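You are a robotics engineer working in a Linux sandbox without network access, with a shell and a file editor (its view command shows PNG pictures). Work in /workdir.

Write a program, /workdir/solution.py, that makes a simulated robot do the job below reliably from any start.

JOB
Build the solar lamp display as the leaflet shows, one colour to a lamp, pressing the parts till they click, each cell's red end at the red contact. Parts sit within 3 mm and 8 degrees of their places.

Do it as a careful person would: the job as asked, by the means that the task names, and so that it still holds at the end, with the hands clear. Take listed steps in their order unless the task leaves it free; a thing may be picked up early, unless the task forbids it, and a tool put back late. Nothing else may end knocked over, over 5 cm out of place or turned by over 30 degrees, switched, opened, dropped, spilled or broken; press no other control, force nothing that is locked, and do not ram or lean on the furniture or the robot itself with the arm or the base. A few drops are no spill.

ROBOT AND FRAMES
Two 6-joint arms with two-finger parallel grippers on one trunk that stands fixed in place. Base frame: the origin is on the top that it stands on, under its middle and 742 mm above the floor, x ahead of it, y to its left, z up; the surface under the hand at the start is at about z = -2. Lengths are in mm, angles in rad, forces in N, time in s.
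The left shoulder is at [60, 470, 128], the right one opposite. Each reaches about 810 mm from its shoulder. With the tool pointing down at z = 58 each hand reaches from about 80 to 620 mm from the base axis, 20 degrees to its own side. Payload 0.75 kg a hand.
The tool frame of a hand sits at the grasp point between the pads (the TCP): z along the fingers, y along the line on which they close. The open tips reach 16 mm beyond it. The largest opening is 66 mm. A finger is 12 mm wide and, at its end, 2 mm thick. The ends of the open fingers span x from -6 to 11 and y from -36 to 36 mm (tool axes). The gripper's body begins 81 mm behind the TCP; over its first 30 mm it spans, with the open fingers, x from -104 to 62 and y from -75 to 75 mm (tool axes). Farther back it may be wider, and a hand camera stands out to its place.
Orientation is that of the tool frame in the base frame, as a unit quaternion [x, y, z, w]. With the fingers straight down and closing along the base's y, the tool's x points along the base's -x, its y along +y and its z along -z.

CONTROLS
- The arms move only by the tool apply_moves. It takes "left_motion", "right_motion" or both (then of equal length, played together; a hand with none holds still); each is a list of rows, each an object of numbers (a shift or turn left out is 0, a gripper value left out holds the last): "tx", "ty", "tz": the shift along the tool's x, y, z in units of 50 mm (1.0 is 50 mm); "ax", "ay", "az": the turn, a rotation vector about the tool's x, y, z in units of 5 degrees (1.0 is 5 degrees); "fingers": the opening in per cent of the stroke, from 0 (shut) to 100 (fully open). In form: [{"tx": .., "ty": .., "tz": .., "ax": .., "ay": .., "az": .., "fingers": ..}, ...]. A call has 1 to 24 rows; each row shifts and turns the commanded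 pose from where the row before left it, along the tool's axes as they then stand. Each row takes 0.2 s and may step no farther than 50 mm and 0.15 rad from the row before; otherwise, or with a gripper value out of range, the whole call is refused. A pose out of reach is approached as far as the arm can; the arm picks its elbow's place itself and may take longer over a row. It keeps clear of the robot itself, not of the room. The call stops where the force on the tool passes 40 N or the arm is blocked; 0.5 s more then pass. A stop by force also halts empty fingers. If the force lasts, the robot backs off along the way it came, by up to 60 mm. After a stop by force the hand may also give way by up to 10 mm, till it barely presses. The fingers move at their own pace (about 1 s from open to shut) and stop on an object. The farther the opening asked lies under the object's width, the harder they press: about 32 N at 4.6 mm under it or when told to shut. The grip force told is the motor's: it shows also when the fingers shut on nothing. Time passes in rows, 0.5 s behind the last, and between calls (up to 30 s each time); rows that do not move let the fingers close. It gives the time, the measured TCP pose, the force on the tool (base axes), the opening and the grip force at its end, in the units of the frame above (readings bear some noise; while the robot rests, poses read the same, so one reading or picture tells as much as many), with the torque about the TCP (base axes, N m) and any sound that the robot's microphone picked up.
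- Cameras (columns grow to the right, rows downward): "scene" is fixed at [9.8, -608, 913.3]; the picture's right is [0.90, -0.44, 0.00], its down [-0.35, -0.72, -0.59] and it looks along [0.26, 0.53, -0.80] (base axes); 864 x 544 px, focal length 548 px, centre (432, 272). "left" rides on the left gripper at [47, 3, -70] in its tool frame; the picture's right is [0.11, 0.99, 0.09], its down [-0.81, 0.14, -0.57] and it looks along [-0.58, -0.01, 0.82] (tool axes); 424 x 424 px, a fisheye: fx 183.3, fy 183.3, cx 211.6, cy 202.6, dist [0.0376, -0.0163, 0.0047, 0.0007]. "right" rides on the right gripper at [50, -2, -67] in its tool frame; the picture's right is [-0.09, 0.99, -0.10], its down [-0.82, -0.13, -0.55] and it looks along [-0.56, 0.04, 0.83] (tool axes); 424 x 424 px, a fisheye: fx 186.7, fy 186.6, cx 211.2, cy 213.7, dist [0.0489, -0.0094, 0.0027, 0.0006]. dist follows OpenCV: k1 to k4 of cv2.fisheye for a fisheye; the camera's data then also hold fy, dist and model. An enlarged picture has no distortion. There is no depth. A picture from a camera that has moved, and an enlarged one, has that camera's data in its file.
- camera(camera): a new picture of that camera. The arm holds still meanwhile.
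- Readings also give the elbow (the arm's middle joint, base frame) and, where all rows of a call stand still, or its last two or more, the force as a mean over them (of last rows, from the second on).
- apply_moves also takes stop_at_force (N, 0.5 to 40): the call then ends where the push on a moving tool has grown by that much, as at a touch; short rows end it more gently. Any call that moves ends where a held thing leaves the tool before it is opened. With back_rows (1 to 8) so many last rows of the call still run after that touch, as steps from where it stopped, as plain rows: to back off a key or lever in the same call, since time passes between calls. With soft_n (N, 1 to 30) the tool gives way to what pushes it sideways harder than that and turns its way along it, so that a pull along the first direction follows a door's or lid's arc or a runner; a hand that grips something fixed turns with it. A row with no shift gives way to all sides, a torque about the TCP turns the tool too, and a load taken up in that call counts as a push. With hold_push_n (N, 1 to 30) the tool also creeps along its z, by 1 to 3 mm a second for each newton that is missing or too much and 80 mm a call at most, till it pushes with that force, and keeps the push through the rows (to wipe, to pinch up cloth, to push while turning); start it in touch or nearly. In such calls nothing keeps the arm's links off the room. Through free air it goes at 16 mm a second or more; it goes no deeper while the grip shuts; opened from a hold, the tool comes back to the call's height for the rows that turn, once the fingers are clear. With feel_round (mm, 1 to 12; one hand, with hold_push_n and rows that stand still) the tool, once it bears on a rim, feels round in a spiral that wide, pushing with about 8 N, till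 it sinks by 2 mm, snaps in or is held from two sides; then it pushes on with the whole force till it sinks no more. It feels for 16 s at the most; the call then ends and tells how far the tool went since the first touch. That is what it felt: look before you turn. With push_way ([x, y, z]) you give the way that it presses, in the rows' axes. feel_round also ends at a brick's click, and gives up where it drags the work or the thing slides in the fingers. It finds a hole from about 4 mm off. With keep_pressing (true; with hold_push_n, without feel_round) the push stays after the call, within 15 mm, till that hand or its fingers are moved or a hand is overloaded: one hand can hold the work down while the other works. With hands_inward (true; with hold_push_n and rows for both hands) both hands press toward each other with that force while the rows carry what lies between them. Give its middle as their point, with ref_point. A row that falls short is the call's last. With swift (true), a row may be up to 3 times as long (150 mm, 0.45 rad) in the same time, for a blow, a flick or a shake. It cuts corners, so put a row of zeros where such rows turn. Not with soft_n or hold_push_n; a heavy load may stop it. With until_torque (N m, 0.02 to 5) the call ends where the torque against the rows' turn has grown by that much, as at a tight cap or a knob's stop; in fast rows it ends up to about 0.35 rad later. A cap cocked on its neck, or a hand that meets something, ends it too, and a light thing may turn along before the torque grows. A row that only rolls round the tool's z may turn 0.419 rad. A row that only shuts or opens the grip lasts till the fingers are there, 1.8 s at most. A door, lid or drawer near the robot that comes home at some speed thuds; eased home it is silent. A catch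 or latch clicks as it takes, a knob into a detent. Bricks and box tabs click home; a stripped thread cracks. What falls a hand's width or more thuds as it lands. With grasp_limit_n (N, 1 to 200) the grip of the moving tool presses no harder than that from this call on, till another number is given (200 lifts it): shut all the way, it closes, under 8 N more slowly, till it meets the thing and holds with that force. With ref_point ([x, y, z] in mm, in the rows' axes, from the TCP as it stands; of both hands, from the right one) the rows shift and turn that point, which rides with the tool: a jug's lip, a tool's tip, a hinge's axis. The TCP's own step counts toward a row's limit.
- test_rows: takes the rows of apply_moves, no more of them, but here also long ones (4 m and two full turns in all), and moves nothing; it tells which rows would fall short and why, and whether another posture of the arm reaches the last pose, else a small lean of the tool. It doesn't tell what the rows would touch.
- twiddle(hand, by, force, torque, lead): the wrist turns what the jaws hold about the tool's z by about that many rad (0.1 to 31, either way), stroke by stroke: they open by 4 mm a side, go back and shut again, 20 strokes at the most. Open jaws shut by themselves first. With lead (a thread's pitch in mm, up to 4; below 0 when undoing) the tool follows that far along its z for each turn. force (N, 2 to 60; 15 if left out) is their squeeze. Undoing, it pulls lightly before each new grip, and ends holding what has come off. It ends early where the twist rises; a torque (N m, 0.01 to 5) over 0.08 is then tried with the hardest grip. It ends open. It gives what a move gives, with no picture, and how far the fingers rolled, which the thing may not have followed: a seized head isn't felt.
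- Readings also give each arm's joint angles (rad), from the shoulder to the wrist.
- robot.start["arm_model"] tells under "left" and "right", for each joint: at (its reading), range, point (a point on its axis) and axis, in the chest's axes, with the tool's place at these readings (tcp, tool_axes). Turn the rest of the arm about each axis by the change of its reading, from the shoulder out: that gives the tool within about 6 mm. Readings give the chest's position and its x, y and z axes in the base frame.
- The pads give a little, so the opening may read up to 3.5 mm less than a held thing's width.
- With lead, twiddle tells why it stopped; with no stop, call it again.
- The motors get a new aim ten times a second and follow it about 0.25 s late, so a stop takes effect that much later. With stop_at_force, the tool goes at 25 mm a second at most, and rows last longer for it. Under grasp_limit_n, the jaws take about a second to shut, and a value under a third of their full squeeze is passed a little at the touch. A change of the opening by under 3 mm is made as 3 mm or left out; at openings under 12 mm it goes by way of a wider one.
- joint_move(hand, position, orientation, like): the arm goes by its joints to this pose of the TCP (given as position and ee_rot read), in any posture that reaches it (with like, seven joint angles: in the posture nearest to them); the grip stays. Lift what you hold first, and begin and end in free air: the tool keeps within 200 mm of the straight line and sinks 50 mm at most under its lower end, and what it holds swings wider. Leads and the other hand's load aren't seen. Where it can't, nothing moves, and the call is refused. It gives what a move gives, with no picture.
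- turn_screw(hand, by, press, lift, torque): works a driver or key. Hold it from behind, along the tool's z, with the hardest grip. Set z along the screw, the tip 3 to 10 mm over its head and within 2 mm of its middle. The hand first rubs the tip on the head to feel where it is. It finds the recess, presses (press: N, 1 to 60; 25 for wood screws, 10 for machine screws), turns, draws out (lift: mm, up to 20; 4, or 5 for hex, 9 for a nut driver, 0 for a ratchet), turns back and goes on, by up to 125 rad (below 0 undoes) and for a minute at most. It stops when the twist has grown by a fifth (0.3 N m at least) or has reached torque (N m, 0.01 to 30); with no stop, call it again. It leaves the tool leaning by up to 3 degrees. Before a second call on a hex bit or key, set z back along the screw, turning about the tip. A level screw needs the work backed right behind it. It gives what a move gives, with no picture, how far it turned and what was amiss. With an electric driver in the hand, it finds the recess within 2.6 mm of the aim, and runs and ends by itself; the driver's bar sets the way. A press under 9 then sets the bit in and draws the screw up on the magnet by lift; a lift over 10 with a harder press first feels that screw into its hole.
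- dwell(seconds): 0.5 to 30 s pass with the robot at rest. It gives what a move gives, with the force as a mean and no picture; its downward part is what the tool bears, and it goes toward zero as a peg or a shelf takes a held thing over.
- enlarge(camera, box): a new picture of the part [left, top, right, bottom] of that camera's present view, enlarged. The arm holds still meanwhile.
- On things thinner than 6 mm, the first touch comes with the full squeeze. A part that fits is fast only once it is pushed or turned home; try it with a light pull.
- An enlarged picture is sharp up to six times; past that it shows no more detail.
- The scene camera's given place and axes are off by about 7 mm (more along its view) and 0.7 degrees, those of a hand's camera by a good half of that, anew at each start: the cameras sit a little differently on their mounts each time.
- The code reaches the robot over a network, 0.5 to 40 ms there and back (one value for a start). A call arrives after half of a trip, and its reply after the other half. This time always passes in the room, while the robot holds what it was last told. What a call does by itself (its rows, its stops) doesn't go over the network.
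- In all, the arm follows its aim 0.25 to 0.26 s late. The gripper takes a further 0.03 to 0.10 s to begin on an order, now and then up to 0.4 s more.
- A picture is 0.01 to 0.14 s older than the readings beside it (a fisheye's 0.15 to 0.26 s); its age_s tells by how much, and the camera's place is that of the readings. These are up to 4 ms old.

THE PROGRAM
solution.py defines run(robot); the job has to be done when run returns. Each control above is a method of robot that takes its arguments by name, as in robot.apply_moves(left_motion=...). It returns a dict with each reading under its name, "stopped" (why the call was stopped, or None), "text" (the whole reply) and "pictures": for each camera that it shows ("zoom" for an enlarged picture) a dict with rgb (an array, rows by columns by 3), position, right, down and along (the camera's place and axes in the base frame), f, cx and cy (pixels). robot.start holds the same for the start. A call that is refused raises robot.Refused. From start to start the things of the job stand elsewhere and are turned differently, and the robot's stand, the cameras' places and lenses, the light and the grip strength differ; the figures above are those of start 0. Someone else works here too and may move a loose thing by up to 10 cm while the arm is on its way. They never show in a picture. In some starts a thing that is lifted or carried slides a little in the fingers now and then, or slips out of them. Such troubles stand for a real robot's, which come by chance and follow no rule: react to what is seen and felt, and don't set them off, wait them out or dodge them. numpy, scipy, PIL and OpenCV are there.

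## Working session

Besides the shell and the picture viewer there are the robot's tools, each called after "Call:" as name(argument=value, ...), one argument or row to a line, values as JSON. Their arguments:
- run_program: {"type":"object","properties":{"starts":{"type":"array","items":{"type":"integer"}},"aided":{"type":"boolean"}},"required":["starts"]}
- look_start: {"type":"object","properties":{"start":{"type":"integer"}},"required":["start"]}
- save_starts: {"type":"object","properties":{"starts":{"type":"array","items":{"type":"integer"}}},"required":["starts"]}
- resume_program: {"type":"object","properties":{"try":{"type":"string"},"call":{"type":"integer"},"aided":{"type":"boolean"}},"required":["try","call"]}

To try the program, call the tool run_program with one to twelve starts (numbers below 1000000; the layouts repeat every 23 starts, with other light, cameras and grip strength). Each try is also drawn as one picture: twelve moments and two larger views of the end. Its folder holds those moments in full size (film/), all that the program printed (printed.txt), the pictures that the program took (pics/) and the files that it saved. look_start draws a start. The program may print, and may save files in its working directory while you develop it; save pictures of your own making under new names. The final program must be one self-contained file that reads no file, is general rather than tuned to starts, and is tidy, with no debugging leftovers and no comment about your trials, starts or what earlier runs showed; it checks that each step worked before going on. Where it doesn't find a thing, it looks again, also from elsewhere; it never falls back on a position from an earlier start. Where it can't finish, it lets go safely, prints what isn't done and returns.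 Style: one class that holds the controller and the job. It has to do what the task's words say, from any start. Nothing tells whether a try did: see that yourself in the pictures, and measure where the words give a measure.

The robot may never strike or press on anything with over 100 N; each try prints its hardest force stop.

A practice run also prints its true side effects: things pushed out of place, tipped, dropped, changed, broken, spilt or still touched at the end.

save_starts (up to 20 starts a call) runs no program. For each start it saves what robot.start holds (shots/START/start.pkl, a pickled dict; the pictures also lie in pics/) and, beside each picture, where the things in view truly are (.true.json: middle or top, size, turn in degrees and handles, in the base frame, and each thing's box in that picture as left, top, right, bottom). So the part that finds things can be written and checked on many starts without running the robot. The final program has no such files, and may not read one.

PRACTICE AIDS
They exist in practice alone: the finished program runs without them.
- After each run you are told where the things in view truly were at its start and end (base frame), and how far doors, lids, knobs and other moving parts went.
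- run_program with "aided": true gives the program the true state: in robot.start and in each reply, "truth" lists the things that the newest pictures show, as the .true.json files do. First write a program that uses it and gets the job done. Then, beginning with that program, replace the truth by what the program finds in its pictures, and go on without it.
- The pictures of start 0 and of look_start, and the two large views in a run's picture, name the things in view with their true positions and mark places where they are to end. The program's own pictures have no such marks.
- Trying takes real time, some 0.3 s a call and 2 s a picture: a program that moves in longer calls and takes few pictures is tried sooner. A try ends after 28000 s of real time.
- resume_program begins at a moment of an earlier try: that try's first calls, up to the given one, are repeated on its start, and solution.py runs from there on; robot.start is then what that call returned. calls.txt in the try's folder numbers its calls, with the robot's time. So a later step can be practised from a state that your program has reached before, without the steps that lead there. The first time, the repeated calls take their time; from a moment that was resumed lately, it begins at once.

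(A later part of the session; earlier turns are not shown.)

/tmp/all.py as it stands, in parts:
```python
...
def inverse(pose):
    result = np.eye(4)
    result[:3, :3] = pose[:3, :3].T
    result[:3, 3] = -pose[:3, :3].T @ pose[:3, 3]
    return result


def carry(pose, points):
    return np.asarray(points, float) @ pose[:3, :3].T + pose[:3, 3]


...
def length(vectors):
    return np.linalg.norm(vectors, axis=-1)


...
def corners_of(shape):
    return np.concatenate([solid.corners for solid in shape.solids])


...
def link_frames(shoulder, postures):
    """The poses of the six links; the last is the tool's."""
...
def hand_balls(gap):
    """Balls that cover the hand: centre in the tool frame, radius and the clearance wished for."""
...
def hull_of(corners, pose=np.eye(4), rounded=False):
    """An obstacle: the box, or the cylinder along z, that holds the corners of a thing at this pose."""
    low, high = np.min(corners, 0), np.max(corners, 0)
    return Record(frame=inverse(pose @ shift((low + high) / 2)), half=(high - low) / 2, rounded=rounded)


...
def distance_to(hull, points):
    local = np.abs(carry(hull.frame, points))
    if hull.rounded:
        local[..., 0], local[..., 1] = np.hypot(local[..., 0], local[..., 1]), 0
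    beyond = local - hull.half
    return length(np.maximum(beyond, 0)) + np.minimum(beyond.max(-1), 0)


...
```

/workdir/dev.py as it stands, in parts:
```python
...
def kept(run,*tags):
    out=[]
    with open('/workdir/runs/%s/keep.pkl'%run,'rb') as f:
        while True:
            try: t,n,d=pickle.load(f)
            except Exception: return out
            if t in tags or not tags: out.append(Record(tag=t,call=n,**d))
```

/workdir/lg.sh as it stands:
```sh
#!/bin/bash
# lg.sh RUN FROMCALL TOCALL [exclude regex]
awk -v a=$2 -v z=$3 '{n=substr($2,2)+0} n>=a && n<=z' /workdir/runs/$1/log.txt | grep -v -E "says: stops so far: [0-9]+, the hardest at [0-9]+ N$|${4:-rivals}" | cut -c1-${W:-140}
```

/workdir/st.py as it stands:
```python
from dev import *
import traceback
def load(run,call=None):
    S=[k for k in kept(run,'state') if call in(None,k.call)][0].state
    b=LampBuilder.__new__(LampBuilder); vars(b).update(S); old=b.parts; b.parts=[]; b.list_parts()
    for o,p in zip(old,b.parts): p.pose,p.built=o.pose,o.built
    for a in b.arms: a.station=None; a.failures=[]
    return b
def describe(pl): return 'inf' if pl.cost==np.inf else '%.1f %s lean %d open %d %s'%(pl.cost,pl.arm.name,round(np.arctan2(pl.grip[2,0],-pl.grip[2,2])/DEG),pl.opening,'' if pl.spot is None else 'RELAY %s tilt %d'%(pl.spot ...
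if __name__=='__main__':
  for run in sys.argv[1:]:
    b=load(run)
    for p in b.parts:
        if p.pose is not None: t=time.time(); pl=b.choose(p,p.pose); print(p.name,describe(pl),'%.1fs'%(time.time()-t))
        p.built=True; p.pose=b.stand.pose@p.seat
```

```bash
cd /workdir && cp -r src /tmp/src_024 && python sm.py 024 | cut -c1-900
```

```text
== 024_start0 1430.3 #987 real 1064 cpu 116
surveyed 368.3 #203
 #203 ospike c4.5 l-75 p24 a0.79; #237 wspike c0.5 l-65 p24 a0.82; #278 bspike c8.6 l-95 RELAY #303 bspike c0.0 l-55 p18 a0.78; #337 otube c2.7 l-65 p24 a0.69; #374 wtube c0.4 l-65 p24 a0.79; #413 btube c0.0 l-45 p12 a0.79; #443 olens c0.0 r-25 p18 a0.64; #481 wlens c0.0 l-25 p24 a0.63; #523 blens c1.1 r-45 p18 a0.65; #561 ohead c0.0 r-25 p12 a0.67; #594 whead c1.4 r-35 p24 a0.67; #627 bhead c2.7 r-45 
  #639 MOVED black head [493.0, -377.0, 13.0] [493.0, -379.0, 13.0] 0
  #657 MOVED black lens [274.0, 171.0, 185.0] [273.0, 169.0, 185.0] 1
  #660 MOVED black lens [273.0, 169.0, 185.0] [274.0, 171.0, 185.0] 0
 p18 a0.67; #663 ocell c1.8 l100 p18 a0.67; 
  1021.6 #701   TRUE orange cell [-341.4  -45.  -180.4] 55 0
 #701 wcell c3.2 l-90 p12 a0.66; #733 bcell c9.5 l0 RELAY 
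  #743 MOVED price sign [303.0, 313.0, 53.0] [301.0, 315.0, 53.0] 3
  #745 TROUBLE the black cell is not in the fingers
 #750 bcell c10.7 l0 RELAY #770 bcell c0.0 l90 p18! PUSH p6 a0.71; #809 olid c0.2 r-15 p18 a0.81; #842 wlid c0.2 r-35 p18 a0.86; #878 blid c2.6 r-55 p18 a0.69; #925 psign c5.2 l35 RELAY p12! a0.9;
== 024_start1 1311.5 #947 real 986 cpu 97
surveyed 256.2 #150
 #150 ospike c0.0 l-55 p18 a0.89; #188 wspike c0.8 l-65 p24 a0.91; #229 bspike c0.4 r-65 p18 a0.73; #265 otube c1.6 l-75 p18 a0.8; #301 wtube c0.4 l-65 p12 a0.73; #335 btube c3.0 r-65 
  #350 TROUBLE the fingers did not get round the black tube
 #350 btube c2.5 r-45 
  #364 MOVED price sign [372.0, 141.0, 48.0] [372.0, 138.0, 48.0] 0
 p12 a0.68; #383 olens c0.0 r-25 
  #412 TROUBLE the orange lens did not go into its seat
  #416 TROUBLE the orange lens has slid in the fingers
 p18 a0.56; #440 wlens c0.0 r-25 p18 a0.64; #474 blens c0.0 r-25 p12 a0.65; #505 ohead c0.0 r-25 
  #522 MOVED orange lens [263.0, -69.0, 164.0] [260.0, -66.0, 132.0] 0
 p24 a0.59; #543 whead c0.0 r-25 p24 a0.58; #578 bhead c0.0 r-25 
  #591 MOVED black head [477.0, -465.0, 12.0] [475.0, -465.0, 12.0] 0
 p18 a0.61; #613 ocell c0.9 l70 p18! PUSH p12 a0.79; #656 wcell c3.7 l50 p18! PUSH 
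  #697 MOVED white head [306.0, -136.0, 183.0] [306.0, -134.0, 183.0] 1
  #699 MOVED white lens [306.0, -136.0, 149.0] [305.0, -134.0, 149.0] 1
  #700 says: stopped in row 3 (left hand): the force on the tool passed its limit at 44 N (the readings are from after the stop); th
  #700 MOVED white lens [305.0, -134.0, 149.0] [306.0, -136.0, 149.0] 0
  #700 MOVED white head [306.0, -134.0, 183.0] [306.0, -136.0, 183.0] 0
  #700 STOPPED left stopped in row 3 (left hand): the force on the tool passed its limit at 44 N (the readings are from after the st
 p48! a0.56; #703 wcell c0.0 r90 p6 a0.63; 
  1016.3 #740   TRUE white cell [ 83.9  -0.8 -16.6] 0 2
 #740 bcell c10.8 l-70 RELAY #765 bcell c0.1 r90 
  #786 MOVED orange head [347.0, -515.0, 12.0] [260.0, -66.0, 166.0] 0
 p6 a0.7; #802 olid c0.0 r-25 p18 a0.7; #836 wlid c0.0 r-25 p18 a0.76; #871 blid c0.0 r-25 p24 a0.57; #905 psign c0.2 l-25 p12! a0.88;
== 024_start4 1366.3 #967 real 999 cpu 106
surveyed 253.6 #155
 #155 ospike c3.6 l-75 p18 a0.81; #198 wspike c2.7 l-65 
  #210 MOVED black spike [473.0, 198.0, 5.0] [470.0, 199.0, 6.0] 83
 p18 a0.9; #237 bspike c1.6 l-65 p18 a0.75; #273 otube c0.4 l-65 p12 a0.7; #307 wtube c0.0 l-55 p18 a0.71; #341 btube c0.0 l-55 p24 a0.77; #378 olens c0.0 r-25 
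  #385 TROUBLE the orange lens is not where it was
 #393 olens c0.0 r-25 p24 a0.65; #430 wlens c0.0 r-25 p30 a0.62; #468 blens c0.7 r-45 p18 a0.61; #507 ohead c0.0 r-25 p24 a0.66; #557 whead c0.1 r-25 p24 a0.67; #595 bhead c1.0 r-45 
  #606 MOVED black head [517.0, -165.0, 10.0] [517.0, -167.0, 11.0] 0
 p24 a0.67; #635 ocell c2.1 l-110 p18! PUSH p12 a0.75; #681 wcell c4.2 l90 p12 a0.6; #715 bcell c5.3 l-70 
  #747 MOVED black lens [314.0, 134.0, 177.0] [312.0, 135.0, 176.0] 1
  #747 MOVED black head [314.0, 134.0, 213.0] [311.0, 135.0, 213.0] 1
 p18! PUSH 
  #748 MOVED black lens [312.0, 135.0, 176.0] [314.0, 134.0, 177.0] 0
 p6 a0.71; 
  1064.3 #756   TRUE black cell [ 91.    0.2 -16.9] 0 15
 #756 olid c0.0 r-25 p24 a0.82; #798 wlid c0.1 r-25 p18 a0.85; #838 blid c1.6 r-45 p24 a0.69; #876 psign c5.0 l55 RELAY 
  #891 MOVED price sign [367.0, 247.0, 49.0] [367.0, 245.0, 49.0] 2
  #943 TROUBLE the price sign did not go into its seat
 p12! a0.77;
== 024_start5 1224.7 #909 real 887 cpu 90
surveyed 265.9 #155
 #155 ospike c3.1 l-75 p24 a0.85; #192 wspike c1.2 l-65 p24 a0.8; #228 bspike c0.2 l-65 p12 a0.75; #263 otube c0.0 l-55 p18 a0.65; #296 wtube c2.6 l-55 p24 a0.67; #331 btube c0.0 l-45 p12 a0.73; #363 olens c0.0 r-25 p24 a0.64; #406 wlens c0.1 r-25 
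  #408 MOVED white lens [481.0, -165.0, 22.0] [499.0, -108.0, 22.0] 0
  #409 MOVED white lens [499.0, -108.0, 22.0] [506.0, -87.0, 22.0] 0
  #411 TROUBLE the white lens is not where it was
 #418 wlens c0.1 r-25 p18 a0.62; #453 blens c1.1 r-45 p18 a0.59; #489 ohead c0.0 r-25 p24 a0.66; #523 whead c0.2 r-35 p18 a0.66; #558 bhead c0.7 r-45 p18 a0.67; #591 ocell c0.2 l-80 p6 a0.64; #624 wcell c1.2 l-90 
  #654 MOVED white head [382.0, 37.0, 189.0] [381.0, 41.0, 189.0] 2
  #655 MOVED white head [381.0, 41.0, 189.0] [382.0, 37.0, 189.0] 0
 p12 a0.69; 
   900.0 #657   TRUE white cell [ 89.3   0.4 -16.1] 0 1
 #657 bcell c2.2 l-70 
  #688 MOVED black lens [469.0, 52.0, 170.0] [467.0, 55.0, 170.0] 2
  #688 MOVED black head [469.0, 52.0, 206.0] [467.0, 56.0, 207.0] 2
 p18! PUSH 
  #689 MOVED lamp display stand [348.0, 32.0, 22.0] [348.0, 34.0, 22.0] 0
  #689 MOVED black spike [469.0, 52.0, 41.0] [469.0, 55.0, 41.0] 0
  #689 MOVED black tube [469.0, 52.0, 106.0] [469.0, 55.0, 106.0] 0
  #689 MOVED black lens [467.0, 55.0, 170.0] [469.0, 55.0, 170.0] 0
  #689 MOVED black head [467.0, 56.0, 207.0] [469.0, 55.0, 206.0] 0
  #689 MOVED white spike [382.0, 37.0, 41.0] [382.0, 40.0, 41.0] 0
  #689 MOVED white tube [382.0, 37.0, 97.0] [382.0, 40.0, 97.0] 0
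 p12 a0.7; #697 bcell c3.2 l-50 
  #709 TROUBLE the black cell is not in the fingers
 p12 a0.68; #712 bcell c3.4 l50 
  #726 TROUBLE the black cell is not in the fingers
 p12 a0.6; #729 bcell c4.2 l-70 
  #740 says: heard: pop
 p12 a0.69; #760 olid c0.0 r-25 p18 a0.74; #799 wlid c0.2 r-35 p24 a0.8; #835 blid c0.8 r-45 p24 a0.62; #873 psign c0.0 l-35 p12! a0.77;
== 024_start6 1420.6 #1013 real 1031 cpu 116
surveyed 258.8 #158
 #158 ospike c0.0 l-55 p24 a0.82; #196 wspike c0.2 r-65 p24 a0.84; #242 bspike c0.2 l-55 p24 a0.82; #282 otube c0.1 l-55 p24 a0.72; #319 wtube c0.7 l-55 p24 a0.7; #356 btube c0.2 l-55 p24 a0.76; #398 olens c0.0 r-25 p18 a0.6; #441 wlens c0.0 r-25 p18 a0.57; #478 blens c0.0 r-25 p12 a0.69; #511 ohead c0.0 r-25 p18 a0.65; #544 whead c0.0 r-25 p24 a0.69; #580 bhead c0.0 r-25 p18 a0.7; #615 ocell c5.9 l100 RELAY 
  #629 MOVED price sign [388.0, 161.0, 50.0] [390.0, 156.0, 50.0] 1
  #630 MOVED price sign [390.0, 156.0, 50.0] [389.0, 158.0, 50.0] 0
 #641 ocell c0.7 r-110 p18! PUSH p12 a0.75; #685 wcell c5.6 l100 RELAY #708 wcell c0.2 r-100 p18! PUSH 
  #754 MOVED white head [361.0, -117.0, 198.0] [361.0, -119.0, 198.0] 1
  #755 MOVED white head [361.0, -119.0, 198.0] [361.0, -117.0, 198.0] 0
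 p12 a0.71; #757 bcell c8.1 l110 RELAY #780 bcell c0.0 r-90 p18! PUSH p6 a0.8; 
  1172.5 #824   TRUE black cell [ 91.4  -0.2 -17.1] 0 6
 #824 olid c0.0 r-25 p18 a0.72; #862 wlid c0.0 r-25 p18 a0.78; #904 blid c0.0 r-25 p24 a0.64; #940 psign c0.3 l-45 
  #977 TROUBLE the price sign did not go into its seat
 p12! a0.76;
== 024_start7 1466.5 #1003 real 1079 cpu 165
surveyed 368.6 #218
 #218 ospike c0.0 l-55 p18 a0.8; #256 wspike c8.6 l-75 p24 a0.89; #303 bspike c0.3 l-55 p24 a0.84; #344 otube c0.0 l-55 p12 a0.71; #386 wtube c0.0 l-55 p18 a0.75; #422 btube c0.0 l-45 p12 a0.73; #459 olens c0.0 r-25 p24 a0.57; #497 wlens c0.0 r-25 p24 a0.57; #536 blens c0.0 r-25 p12 a0.62; #570 ohead c0.0 r-25 p24 a0.62; #602 whead c0.0 r-25 p24 a0.6; #638 bhead c0.0 r-25 p18 a0.57; #673 ocell c2.1 l-100 p12 a0.74; #714 wcell c3.5 l120 p18! PUSH p12 a0.0; 
  #756 TROUBLE the white cell is not seen at its seat
 p12 a0.76; 
  1066.9 #759   TRUE white cell [ 91.3   0.  -16.7] 0 5
 #759 bcell c5.4 l-60 
  #771 MOVED price sign [319.0, 179.0, 48.0] [321.0, 172.0, 48.0] 0
  #790 MOVED black head [184.0, -25.0, 213.0] [184.0, -23.0, 213.0] 1
  #791 MOVED black tube [184.0, -25.0, 110.0] [184.0, -22.0, 111.0] 2
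  #791 MOVED black lens [184.0, -25.0, 176.0] [184.0, -20.0, 177.0] 2
  #791 MOVED black head [184.0, -23.0, 213.0] [184.0, -18.0, 214.0] 2
  #791 MOVED white tube [275.0, -24.0, 101.0] [275.0, -22.0, 102.0] 1
  #791 MOVED white lens [275.0, -24.0, 158.0] [275.0, -21.0, 159.0] 1
  #791 MOVED white head [275.0, -24.0, 195.0] [275.0, -21.0, 196.0] 1
  #791 MOVED orange lens [366.0, -23.0, 140.0] [366.0, -21.0, 140.0] 1
 p18! PUSH 
  #792 MOVED black tube [184.0, -22.0, 111.0] [184.0, -25.0, 110.0] 0
  #792 MOVED black lens [184.0, -20.0, 177.0] [184.0, -25.0, 176.0] 0
  #792 MOVED white tube [275.0, -22.0, 102.0] [275.0, -24.0, 101.0] 0
  #792 MOVED white lens [275.0, -21.0, 159.0] [275.0, -24.0, 158.0] 0
  #792 MOVED white head [275.0, -21.0, 196.0] [275.0, -24.0, 195.0] 0
  #792 MOVED orange lens [366.0, -21.0, 140.0] [366.0, -23.0, 140.0] 0
 p12 a0.8; #802 olid c1.4 r-25 p18 a0.67; #849 wlid c0.0 r-25 p18 a0.73; #895 blid c0.0 r-25 p18 a0.47; #934 psign c11.1 l55 RELAY 
  #952 TROUBLE no free way for the right arm
  #958 TROUBLE no free way for the right arm
 #983 psign c7.2 l-65 
  #984 TROUBLE no free way for the left arm
 #984 psign c7.2 l-65 
  #985 TROUBLE no free way for the left arm
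 #985 psign c7.2 l-65 
  #1001 STOPPING Traceback (most recent call last):
```

View /workdir/runs/024_start7/film.png

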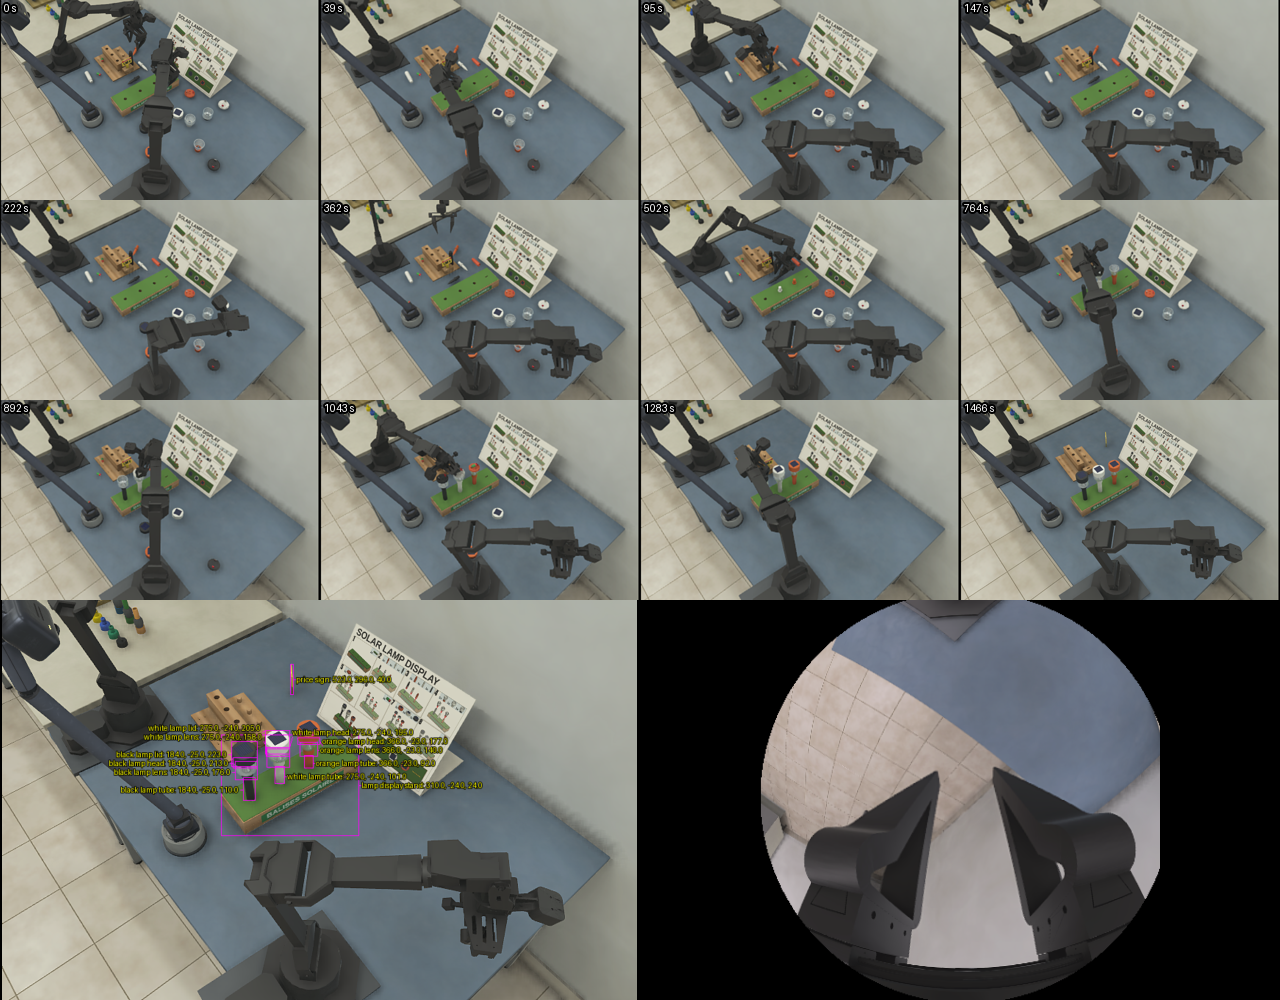

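```bash
cd /workdir && ./lg.sh 024_start7 930 986 | cut -c1-170; echo; ./lg.sh 024_start7 740 802 MOVED | cut -c1-170
```

```text
1302.8 #934   after 0.47 0.34 [-0.  -0.2  0.6] [ 0.  -0.1  0.2]
1302.8 #934   TRUE black lid [0.  1.2 0.5] -180 0
1302.8 #934 STATE black lid
1302.8 #934 price sign cost 11.1 left lean 55 open 20 RELAY [313.9 180.5   1.8]
1322.0 #941   see 0.6 0.33 [316.2 171.9  46.8] [ 0.9 -7.6 -0.2] [ 1.6  1.  -1.3]
1325.9 #945   see 0.7 0.42 [316.8 171.5  46.1] [ 0.4 -0.1 -0.4] [-0.1 -0.3 -0.1]
1327.8 #946   down [ 0.3 -1.1 -0. ]
1328.9 #947   gap 2.8 4.0 33.0 [-0.1 -0.7 -1.6]
1337.8 #951   held 0.83 [ 1.3 -0.   0.5] [-0.2  0.8  0.4]
1337.8 #951   pass 10.0 8.9 [122.8 115.2 137.8] -30 -75
1339.3 #952 TROUBLE no free way for the right arm
1350.4 #957   held 0.78 [0.1 0.1 0.7] [-0.   0.2 -0. ]
1350.4 #957   pass 11.7 8.5 [120.2 120.3 283. ] -30 -75
1351.4 #958 TROUBLE no free way for the right arm
1369.4 #964   held 0.69 [-0.1  0.1  0.3] [-0.1 -0.  -0.1]
1369.4 #964   pass 11.9 8.3 [120.9 119.3 286.2] -150 -75
1370.4 #965 TROUBLE no free way for the right arm
1389.2 #971   held 0.85 [-0.  -0.1  0.7] [0.2 0.9 0. ]
1389.2 #971   pass 11.9 8.5 [121.6 118.4 134.6] -30 -75
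1390.3 #972 TROUBLE no free way for the right arm
1400.9 #977   held 0.86 [0.  0.  0.4] [0.  0.5 0. ]
1409.2 #983 price sign cost 7.2 left lean -65 open 32 
1411.6 #984 TROUBLE no free way for the left arm
1411.6 #984 price sign cost 7.2 left lean -65 open 32 
1414.4 #985 TROUBLE no free way for the left arm
1414.4 #985 price sign cost 7.2 left lean -65 open 32 
1417.2 #986 TROUBLE no free way for the left arm
1417.2 #986 price sign cost 7.2 left lean -65 open 32 

1044.4 #740   press 0 False [3.0, -12.7, 6.4] [ 0.4 -0.5  5.6]
1045.5 #741   press 6 False [-1.6, 4.9, 10.4] [-0.1 -0.1  3.4]
1046.5 #742   press 12 False [0.3, -2.4, 19.2] [-0.1 -0.6  3.3]
1047.4 #743   press 18 False [-1.8, 9.8, 17.1] [-0.6 -0.5  3.3]
1049.1 #745   push home
1057.5 #751   press 0 False [2.6, -14.9, 6.8] [0.4 0.3 3.8]
1058.4 #752   press 6 False [-2.3, 8.1, 6.1] [ 0.7 -0.   3.5]
1059.3 #753   press 12 True [1.2, -6.9, 17.2] [-0.4 -0.6  0.5]
1062.3 #756   after 0.0 0.0 [0. 0. 0.] [0. 0. 0.]
1062.3 #756 TROUBLE the white cell is not seen at its seat
1066.9 #759   after 0.76 0.72 [0.7 0.4 2.7] [ 0.1 -1.9 -0.3]
1066.9 #759   TRUE white cell [ 91.3   0.  -16.7] 0 5
1066.9 #759 STATE white cell
1066.9 #759 black cell cost 5.4 left lean -60 open 30 
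1076.0 #763   see 0.69 0.63 [230.6 330.    9.7] [ 1.1 -0.3  0.7] [-0.5  0.2 -0.1]
1080.0 #767   see 0.71 0.63 [231.  330.1   9.6] [ 0.4  0.1 -0.1] [-0.2  0.1  0.1]
1081.5 #768   down [ 1.3 -0.3  1.4]
1084.5 #771   gap 12.4 14.1 32.9 [ 0.2 -0.3 -0.9]
1095.0 #776   held 0.74 [ 0.9 -0.1 -0.1] [ 0.1  0.1 -0.1]
1095.0 #778   seat 0.6 0.74 330 [-0.3  0.6  2.8] [-0.2 -0.  -0.1] [0.1 0.1 0.3]
1099.3 #782   held 0.69 [ 0.  -0.  -0.1] [-0.1 -0.1  0.1]
1099.3 #784   seat 0.63 0.77 206 [-0.4  0.4  2.9] [-0.2 -0.1  0. ] [0.2 0.1 0.3]
1099.3 #784   hover [-0.   0.1  6.8]
1101.4 #785   press 0 False [6.5, -14.7, 4.4] [-0.6 -0.8  0.9]
1102.5 #786   press 0 False [4.9, -11.5, 4.0] [-0.5 -0.5  6. ]
1103.7 #787   press 6 False [2.7, -5.0, 12.6] [-0.4 -0.4  2.8]
1104.6 #788   press 12 False [-2.2, 4.7, 11.3] [-0.  -0.5  2.4]
1105.6 #789   press 18 False [3.3, -8.3, 17.8] [0.  0.9 2.4]
1107.4 #791   push home
1115.7 #797   press 0 False [6.2, -13.9, 7.2] [-1.2 -0.3  3.4]
1116.6 #798   press 6 False [-5.2, 8.5, 2.8] [ 0.  -0.2  3.2]
1117.5 #799   press 12 True [0.0, 0.2, 13.3] [ 0.3  1.2 -0.8]
1120.5 #802   after 0.8 0.24 [-0.  -0.4  0.1] [-0.   0.2 -0.9]
1120.5 #802   TRUE black cell [0.  1.2 1.1] -1 5
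1120.5 #802 STATE black cell
1120.5 #802 orange lid cost 1.4 right lean -25 open 66 
```

```bash
cd /workdir && ./lg.sh 024_start5 675 760 MOVED | cut -c1-170; echo; ./lg.sh 024_start1 675 712 MOVED | cut -c1-170
```

```text
 926.9 #675   seat 0.49 0.56 500 [-0.8 -1.4  3.5] [ 0.4 -0.2 -0.1] [-0.1  0.   0.5]
 931.5 #679   held 0.67 [ 0.  0. -0.] [ 0.   0.2 -0. ]
 931.5 #681   seat 0.46 0.54 377 [-1.2 -1.7  3.7] [ 0.5 -0.2  0.1] [0.1 0.  0.5]
 931.5 #681   hover [ 0.2 -0.4  8.7]
 933.6 #682   press 0 False [12.1, -14.1, 5.5] [-0.5  0.2  0.8]
 934.8 #683   press 0 False [10.0, -11.4, 9.1] [0.9 0.3 5.9]
 935.9 #684   press 6 False [3.6, -4.6, 10.0] [0.6 0.6 2.9]
 936.8 #685   press 12 False [-3.8, 3.2, 11.4] [0.1 0.8 1.9]
 937.8 #686   press 18 False [-2.3, 3.7, 16.9] [-0.5  0.3  1.7]
 939.7 #688   push home
 945.0 #692   press 0 False [10.2, -13.0, 6.7] [-0.2  0.1  2.2]
 946.0 #693   press 6 False [0.4, -0.4, 4.8] [-1.   0.3  1.6]
 946.9 #694   press 12 True [3.8, -4.6, 10.7] [-2.5 -4.  -7.8]
 949.7 #697   after 0.7 0.65 [0.1 4.2 1. ] [ 0.4 -2.1 -3.4]
 949.7 #697 black cell cost 3.2 left lean -50 open 30 
 954.9 #701   see 0.74 0.73 [463.5  52.7 219.4] [ 0.1 -0.2  0.2] [-0.1  0.3 -0.1]
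 959.0 #705   see 0.72 0.7 [463.3  52.7 219.2] [-0.2 -0.  -0.2] [-0.  -0.1 -0. ]
 960.5 #706   down [-0.8 -0.   0.3]
 961.4 #707   gap 19.3 13.7 33.1 [-0.8 -0.   0.3]
 964.5 #709 TROUBLE the black cell is not in the fingers
 967.8 #712   after 0.68 0.67 [-0.5  2.7  3.5] [ 0.5 -2.6 -3.2]
 967.8 #712 black cell cost 3.4 left lean 50 open 30 
 977.6 #717   see 0.72 0.69 [462.   52.3 218.9] [-1.7 -0.7  1.3] [-0.   0.4 -0.3]
 983.2 #722   see 0.74 0.64 [462.4  52.2 218.6] [ 0.5 -0.  -0.3] [ 0.  -0.2  0.1]
 984.7 #723   down [ 0.4  0.1 -0.1]
 985.7 #724   gap 19.3 13.7 32.7 [0.3 0.3 0.1]
 989.2 #726 TROUBLE the black cell is not in the fingers
 992.5 #729   after 0.6 0.59 [-0.1  2.   3.5] [ 0.9 -2.9 -2.8]
 992.5 #729 black cell cost 4.2 left lean -70 open 30 
1000.0 #733   see 0.69 0.62 [463.6  52.7 218.9] [-0.6  0.4  1.4] [-0.2  0.2 -0.2]
1004.0 #737   see 0.66 0.64 [463.4  53.1 219.1] [-0.2  0.3  0.2] [ 0.   0.1 -0.3]
1005.6 #738   down [-0.4 -1.1  1.1]
1006.7 #739   gap 12.0 13.7 33.5 [0.5 1.1 4.2]
1008.9 #740    says: heard: pop
1012.1 #743   held 0.62 [ 0.4  0.  -0.1] [-0.1 -0.5  0.2]
1012.1 #745   seat 0.47 0.57 500 [-0.8  2.5  3. ] [-0.4 -0.3  0.5] [-0.3  0.3  1.1]
1016.6 #749   held 0.71 [ 0.  -0.1  0.1] [0.  0.2 0. ]
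1016.6 #751   seat 0.45 0.53 370 [-0.8  1.8  2. ] [-0.5  0.1  0.4] [-0.1  0.6  1.6]
1016.6 #751   hover [-0.5 -0.3  9.3]
1018.9 #752   press 0 False [10.6, -12.6, 6.1] [-0.6 -0.2  1.1]
1020.1 #753   press 0 False [6.2, -7.2, 11.0] [ 1.3 -0.6  4.3]
1021.2 #754   press 6 False [3.6, -3.9, 15.0] [0.1 0.1 4. ]
1022.2 #755   press 12 True [5.0, -6.1, 18.7] [-0.3 -0.   0.1]
1026.8 #760   after 0.69 0.57 [0.1 0.1 1.1] [ 0.  -0.3  0.2]
1026.8 #760   TRUE black cell [0.5 0.3 1.1] 0 57
1026.8 #760 STATE black cell
1026.8 #760 orange lid cost 0.0 right lean -25 open 66 

 942.0 #679   held 0.63 [ 0.  -0.  -0.1] [ 0. -0.  0.]
 942.0 #681   seat 0.62 0.68 500 [0.4 0.1 2.5] [-0.   0.4 -0.1] [-0.   0.2  0.2]
 942.0 #681   hover [-0.5 -0.5  7.3]
 944.1 #682   press 0 False [5.7, -16.9, 3.6] [-0.4  0.2  0.9]
 945.3 #683   press 0 False [-0.6, 0.5, 5.2] [ 0.6 -1.5  4.3]
 946.5 #684   press 6 False [-3.3, 9.2, 3.9] [ 0.1 -0.2  3.9]
 947.4 #685   press 12 False [-1.6, 6.0, 12.2] [-0.1 -0.1  3.7]
 948.4 #686   press 18 False [1.2, -3.7, 18.9] [-0.2  0.2  3.5]
 950.3 #688   push home
 955.6 #692   press 0 False [5.7, -14.5, 3.8] [-0.2 -0.1  3.8]
 956.6 #693   press 6 False [3.2, -10.0, 13.2] [-1.2 -0.5  3.5]
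 957.5 #694   press 12 False [-3.3, 8.6, 10.7] [-1.5  0.1  0.9]
 958.5 #695   press 18 False [4.2, -9.3, 21.7] [-2.   1.4  0.9]
 959.4 #696   press 24 False [-5.1, 13.3, 18.4] [-1.9  1.9  0.8]
 960.5 #697   press 30 False [-5.8, 15.4, 22.4] [-1.8  2.3  0.7]
 961.4 #698   press 36 False [-4.5, 13.9, 28.7] [-2.   2.3  0.6]
 962.4 #699   press 42 False [-8.9, 23.4, 29.6] [-3.2  3.1  0.5]
 963.4 #700    says: stopped in row 3 (left hand): the force on the tool passed its limit at 44 N (the readings are from after the stop); th
 963.4 #700 STOPPED left stopped in row 3 (left hand): the force on the tool passed its limit at 44 N (the readings are from after the stop)
 963.4 #700   press 48 False [-2.5, 7.7, -3.1] [-3.5  3.5  0.4]
 966.4 #703   after 0.56 0.51 [ 0.3 -0.8  1.7] [-1.6 -1.1 -0.4]
 966.4 #703 white cell cost 0.0 right lean 90 open 29 
 985.4 #710   see 0.58 0.53 [ 307.3 -136.4  194.5] [-1.6  1.7  3. ] [-3.2 -2.2  0.3]
```

```bash
cd /workdir && export OPENBLAS_NUM_THREADS=1 && cat vw.py && python vw.py 024_start1 held,local,after,pick 678 716 3 400 && ./lg.sh 024_start1 656 680 MOVED | cut -c1-170; ./lg.sh 024_start1 710 741 MOVED | cut -c1-170
```

```text
# vw.py run tag[,tag] first last [cols size] : kept views with their fits
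from dev import *
run,tags,a,z=sys.argv[1],sys.argv[2].split(','),int(sys.argv[3]),int(sys.argv[4]); cols=int(sys.argv[5]) if len(sys.argv)>5 else 3; size=int(sys.argv[6]) if len(sys.argv)>6 else 424
K=kept(run); S=[k for k in K if k.tag=='state'][0].state; P={p.name:moved(part_shape(p.kind,p.colour),np.eye(4),S['scale']) for p in S['parts']}
ims=[]
for k in K:
    if k.tag in tags and a<=k.call<=z:
        if k.tag=='local': it=[(k.shape,k.pose),(P[k.part],k.held)]
        elif k.tag=='whole': it=[(S['stand'].shape,k.pose)]
        elif hasattr(k,'part'): it=[(P[k.part],k.pose)]
        else: it=[]
        ims.append(draw(k.view,[] if os.environ.get('RAW') else it,size,False,'%s %d %s'%(k.tag,k.call,getattr(k,'part',''))))
cv2.imwrite('v/vw.png',tile(ims,cols)); print(len(ims))
5
 906.6 #656   after 0.79 0.75 [-0.2  0.2  1.1] [-1.3 -0.8  0.3]
 906.6 #656   TRUE orange cell [ 0.1 -0.8  0.1] 0 2
 906.6 #656 STATE orange cell
 906.6 #656 white cell cost 3.7 left lean 50 open 29 
 918.1 #661   see 0.77 0.73 [185.7 205.    4.5] [1.  0.9 0.5] [ 0.2  0.7 -0.1]
 922.2 #665   see 0.73 0.67 [185.8 204.9   4.2] [ 0.1 -0.1 -0.4] [ 0.  0. -0.]
 923.7 #666   down [-0.1  0.9  0.3]
 924.9 #667   gap 11.6 12.9 33.2 [-0.1  0.4  0.2]
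 936.2 #672   held 0.64 [ 0.4 -0.1 -1.1] [-0.1  0.4 -0.1]
 936.2 #674   seat 0.65 0.68 500 [ 0.3 -0.1  2.6] [ 0.   0.3 -0.1] [0.  0.1 0.2]
 942.0 #679   held 0.63 [ 0.  -0.  -0.1] [ 0. -0.  0.]
 985.4 #710   see 0.58 0.53 [ 307.3 -136.4  194.5] [-1.6  1.7  3. ] [-3.2 -2.2  0.3]
 991.0 #715   see 0.57 0.54 [ 307.8 -136.5  194. ] [ 0.4 -0.  -0.2] [-0.4 -0.3 -0.1]
 992.5 #716   down [-0.6  0.1 -0. ]
 993.5 #717   gap 11.6 12.9 33.2 [-0.5  0.1 -0.5]
 998.0 #721   held 0.69 [-0.6 -0.   1. ] [-0.  -1.3  0.2]
 998.0 #723   seat 0.55 0.73 481 [-1.1  0.1  2.7] [-0.  -0.1  0.1] [ 0.2 -0.   1.2]
1002.6 #727   held 0.66 [-0.1 -0.   0.2] [-0.  -0.1 -0.1]
1002.6 #729   seat 0.56 0.66 409 [-1.   0.4  3.6] [ 0.  0. -0.] [ 0.2 -0.1  0.3]
1007.8 #732   hover [0.5 0.5 6.9]
1009.4 #733   press 0 False [5.0, 10.0, 3.0] [-0.5  0.6  1.1]
1010.5 #734   press 0 False [1.7, 1.6, 9.0] [0.8 0.8 4.1]
1011.6 #735   press 6 True [2.0, 2.9, 10.5] [-0.1 -0.2  0.6]
1016.3 #740   after 0.63 0.6 [ 0.  -0.2  0.2] [ 0.3  0.3 -0. ]
1016.3 #740   TRUE white cell [ 83.9  -0.8 -16.6] 0 2
1016.3 #740 STATE white cell
1016.3 #740 black cell cost 10.8 left lean -70 open 21 RELAY [ 113.6 -111.2    4. ]
```

View /workdir/v/vw.png

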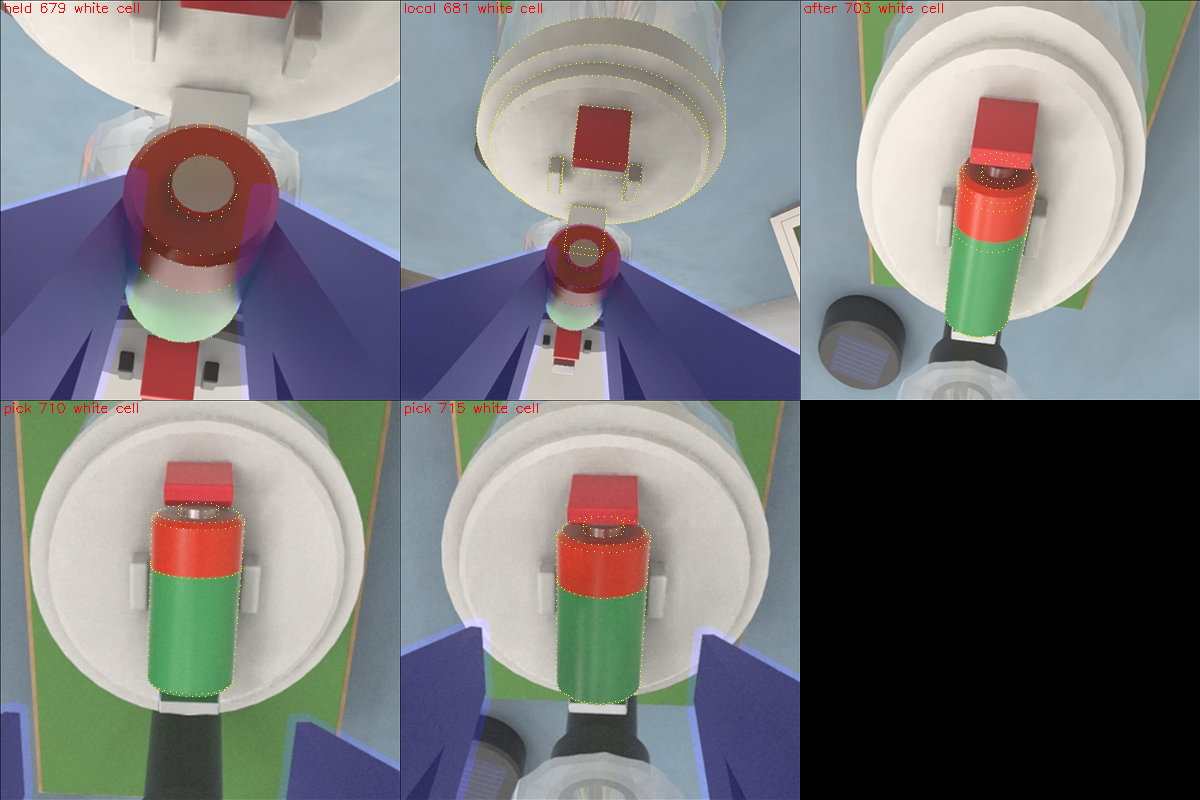

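```bash
cd /workdir && export OPENBLAS_NUM_THREADS=1 && cat > near.py <<'E'
# near.py RUN first last part-name : nearest hand balls to a loose part
from st import *
run,a,z,name=sys.argv[1],int(sys.argv[2]),int(sys.argv[3]),sys.argv[4]
K=kept(run,'drive','state'); b=load(run,[k.call for k in K if k.tag=='state' and k.call<=a][-1]); p=[p for p in b.parts if p.name==name][0]
H=hull_of(corners_of(p.shape),p.pose,p.kind!='sign')
for k in K:
    if k.tag=='drive' and a<=k.call<=z:
        arm=b.arms[k.name=='right']; T=link_frames(arm.shoulder,k.q+arm.offsets)[5]; gap=k.r[k.name+'_finger_gap']; B=hand_balls(gap)
        d=distance_to(H,carry(T,B[:,:3]))-B[:,3]; i=d.argmin(); P=carry(inverse(T)@p.pose,p.shape.points); 
        print(k.call,'gap',gap,'d',d[i].round(1),B[i,:4],'nearest pt',P[length(P-B[i,:3]).argmin()].round(),'corners',*(carry(inverse(T)@p.pose,np.array([(-30,0,90),(30,0,90),(-30,0,52),(30,0,52)])*b.scale).round() if p.kind=='sign' else ()))
E
python near.py 024_start7 764 772 'price sign'; python near.py 024_start6 622 630 'price sign'; python near.py 024_start0 738 744 'price sign';  python near.py 024_start1 345 365 'price sign'; python near.py 024_start4 204 211 'black spike'; ./lg.sh 024_start0 733 770 MOVED| cut -c1-150; ./lg.sh 024_start1 335 366 MOVED| cut -c1-150
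```

```text
764 gap 30.0 d 56.4 [  0.  56. -93.  27.] nearest pt [-66. 107. -99.] corners [ -68.  107. -100.] [-48. 163. -88.] [-87. 107. -67.] [-68. 163. -55.]
765 gap 30.0 d 54.5 [  0.  56. -93.  27.] nearest pt [ -63.  107. -102.] corners [ -64.  108. -103.] [-45. 164. -91.] [-84. 108. -70.] [-64. 163. -58.]
768 gap 30.0 d 50.0 [  0.  56. -93.  27.] nearest pt [ -55.  105. -115.] corners [ -57.  106. -116.] [ -37.  162. -104.] [-76. 106. -83.] [-57. 161. -71.]
769 gap 30.0 d 50.5 [  0.  56. -93.  27.] nearest pt [ -55.  107. -114.] corners [ -56.  107. -116.] [ -37.  163. -104.] [-76. 107. -83.] [-56. 163. -71.]
770 gap 30.0 d 49.0 [  0.  56. -93.  27.] nearest pt [ -53.  106. -116.] corners [ -54.  106. -117.] [ -34.  162. -105.] [-74. 106. -84.] [-54. 162. -72.]
772 gap 12.4 d 67.5 [  0.  56. -93.  27.] nearest pt [-77. 107. -74.] corners [-79. 107. -75.] [-60. 163. -63.] [-99. 107. -42.] [-79. 163. -30.]
623 gap 30.1 d 60.4 [  0.  56. -93.  27.] nearest pt [ 52. 106. -43.] corners [111. 114. -34.] [ 51. 107. -43.] [105. 115.   4.] [ 46. 108.  -5.]
624 gap 30.1 d 59.5 [  0.  56. -93.  27.] nearest pt [ 52. 106. -45.] corners [111. 115. -36.] [ 51. 108. -45.] [105. 116.   2.] [ 46. 109.  -7.]
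625 gap 30.1 d 58.2 [  0.  56. -93.  27.] nearest pt [ 51. 105. -45.] corners [111. 113. -37.] [ 51. 106. -45.] [105. 114.   1.] [ 46. 107.  -7.]
628 gap 30.2 d 53.1 [  0.  56. -93.  27.] nearest pt [ 55. 105. -62.] corners [115. 114. -54.] [ 55. 107. -63.] [109. 115. -17.] [ 50. 108. -25.]
630 gap 12.8 d 76.6 [  0.  56. -93.  27.] nearest pt [ 48. 105. -15.] corners [107. 114.  -7.] [ 47. 107. -15.] [101. 114.  31.] [ 42. 108.  23.]
738 gap 44.9 d 68.1 [  0. -56. -93.  27.] nearest pt [ -38. -139.  -65.] corners [ -38. -141.  -66.] [ -98. -147.  -81.] [ -48. -141.  -28.] [-108. -147.  -43.]
739 gap 44.9 d 68.2 [  0. -56. -93.  27.] nearest pt [ -37. -141.  -69.] corners [ -37. -143.  -70.] [ -96. -149.  -85.] [ -47. -143.  -32.] [-106. -149.  -47.]
742 gap 44.9 d 62.9 [  0. -56. -93.  27.] nearest pt [ -33. -139.  -83.] corners [ -33. -141.  -83.] [ -93. -148.  -99.] [ -42. -141.  -45.] [-102. -147.  -61.]
345 gap 36.4 d 22.7 [ 14.35  21.03 -12.     0.  ] nearest pt [36. 21. -5.] corners [36.  5. -5.] [ 39.  60. -11.] [68.  5.  8.] [71. 59.  3.]
346 gap 36.4 d 18.7 [ 14.35  21.03 -12.     0.  ] nearest pt [32. 21. -7.] corners [32.  4. -7.] [ 35.  59. -12.] [64.  4.  7.] [67. 59.  2.]
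349 gap 36.4 d 4.2 [ 14.35  21.03 -12.     0.  ] nearest pt [ 17.  21. -15.] corners [ 17.   4. -15.] [ 20.  59. -21.] [49.  4. -2.] [52. 59. -8.]
350 gap 36.4 d 49.3 [11.99 19.83  0.    0.  ] nearest pt [61. 18.  7.] corners [61.  5.  6.] [64. 60.  0.] [93.  5. 20.] [96. 60. 14.]
352 gap 36.4 d 40.0 [  8.84 -18.22  16.     0.  ] nearest pt [ 48. -13.  23.] corners [ 49. -14.  22.] [72. 31. -1.] [ 74. -14.  46.] [97. 30. 23.]
355 gap 36.4 d 30.9 [ 10.22 -18.92   9.     0.  ] nearest pt [ 40. -10.  11.] corners [ 40. -10.  11.] [ 63.  34. -13.] [ 66. -11.  34.] [89. 34. 11.]
356 gap 36.4 d 28.6 [ 10.22 -18.92   9.     0.  ] nearest pt [37. -9. 10.] corners [ 38. -10.   9.] [ 61.  34. -14.] [ 64. -11.  33.] [86. 34. 10.]
359 gap 36.4 d 9.8 [ 28.51  24.39 -45.     0.  ] nearest pt [ 34.  26. -37.] corners [ 14. -10. -17.] [ 37.  35. -40.] [ 39. -10.   7.] [ 62.  34. -16.]
360 gap 36.4 d 10.1 [ 14.35 -21.03 -12.     0.  ] nearest pt [ 17. -12. -14.] corners [ 16. -10. -13.] [ 39.  34. -36.] [ 41. -11.  11.] [ 65.  33. -12.]
361 gap 36.4 d 10.1 [ 14.35 -21.03 -12.     0.  ] nearest pt [ 17. -12. -15.] corners [ 15. -11. -15.] [ 38.  34. -38.] [ 41. -11.   9.] [ 64.  33. -14.]
363 gap 19.4 d 39.7 [ 8.84 -9.72 16.    0.  ] nearest pt [ 48. -10.  21.] corners [ 49. -11.  20.] [73. 33. -3.] [ 74. -12.  44.] [98. 32. 21.]
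364 gap 19.4 d 277.8 [  0.  56. -93.  27.] nearest pt [174. 301. -40.] corners [142. 332.  -8.] [175. 302. -41.] [167. 331.  17.] [199. 301. -16.]
204 gap 32.4 d 19.6 [-7.28 24.4   0.    0.  ] nearest pt [-25.  33.  12.] corners
205 gap 32.4 d 17.2 [-7.28 24.4   0.    0.  ] nearest pt [-24.  31.   9.] corners
208 gap 32.4 d 2.7 [-11.63  29.81 -12.     0.  ] nearest pt [-16.  29. -10.] corners
210 gap 14.8 d 53.2 [-1.47  8.39 16.    0.  ] nearest pt [-37.  41.  47.] corners
211 gap 14.8 d 138.4 [ 53.   0. -79.  16.] nearest pt [ 213.  -14. -108.] corners
1062.8 #733   after 0.66 0.62 [ 0.5 -0.2  0.7] [-0.3 -0.  -0.2]
1062.8 #733   TRUE white cell [ 0.4 -0.6  1.9] 0 15
1062.8 #733 STATE white cell
1062.8 #733 black cell cost 9.5 left lean 0 open 45 RELAY [427.2 147.5   4.3]
1073.1 #737   see 0.63 0.6 [206.9 454.3  12.9] [0.8 0.3 1.7] [-0.1  0.  -0.3]
1077.1 #741   see 0.65 0.61 [206.8 453.7  13.2] [-0.2 -0.6  0.4] [-0.3 -0.  -0.1]
1078.6 #742   down [ 0.1 -0.6  0.9]
1084.1 #743   gap 36.4 29.0 32.1 [ 0.4 -1.3 -0.2]
1087.1 #745 TROUBLE the black cell is not in the fingers
1091.1 #750   rivals [('black cell', 0.62)] [205.9 458.   11.5]
1091.1 #750 black cell cost 10.7 left lean 0 open 45 RELAY [434.5 160.    4.3]
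1098.9 #754   see 0.65 0.61 [206.7 457.1  13.4] [ 0.7 -0.9  2.1] [-0.8 -0.  -0.3]
1102.8 #758   see 0.67 0.63 [206.6 456.8  13.3] [-0.1 -0.3 -0.1] [ 0.   0.  -0.1]
1104.3 #759   down [-0.8  0.6  1.1]
1105.4 #760   gap 28.0 29.0 32.2 [ 0.  -0.1  1.1]
1114.8 #764   held 0.82 [-0.9 -0.   0.2] [-0.8 -0.3  0.4]
1122.8 #770 black cell cost 0.0 left lean 90 open 30 
 500.5 #335   after 0.73 0.55 [0.4 0.6 0.4] [-0.5  0.4  0.2]
 500.5 #335   TRUE white tube [0.1 0.2 0.3] -141 0
 500.5 #335 STATE white tube
 500.5 #335 black tube cost 3.0 right lean -65 open 36 
 518.4 #342   see 0.73 0.59 [406.9 169.8  51.7] [1.  0.6 0.5] [ 1.1 -1.1  0. ]
 525.7 #348   see 0.74 0.55 [406.9 170.2  51.7] [ 0.   0.3 -0.1] [-0.1 -0.   0. ]
 527.6 #349   down [ 1.2  0.9 10.5]
 530.0 #350 TROUBLE the fingers did not get round the black tube
 530.0 #350 black tube cost 2.5 right lean -45 open 36 
 536.7 #354   see 0.63 0.37 [406.7 169.6  51.6] [-0.1 -0.3 -0. ] [ 0.3 -0.1  0. ]
 540.6 #358   see 0.61 0.34 [406.8 169.5  51.5] [ 0.1 -0.2 -0.2] [-0.1 -0.   0. ]
 542.8 #359   down [ 1.8  0.3 -2.4]
 545.8 #362   gap 19.4 20.2 32.9 [ 0.7 -0.3 -1.3]
 555.0 #366   held 0.79 [ 0.4  0.  -0.3] [0.  1.7 0.2]
```

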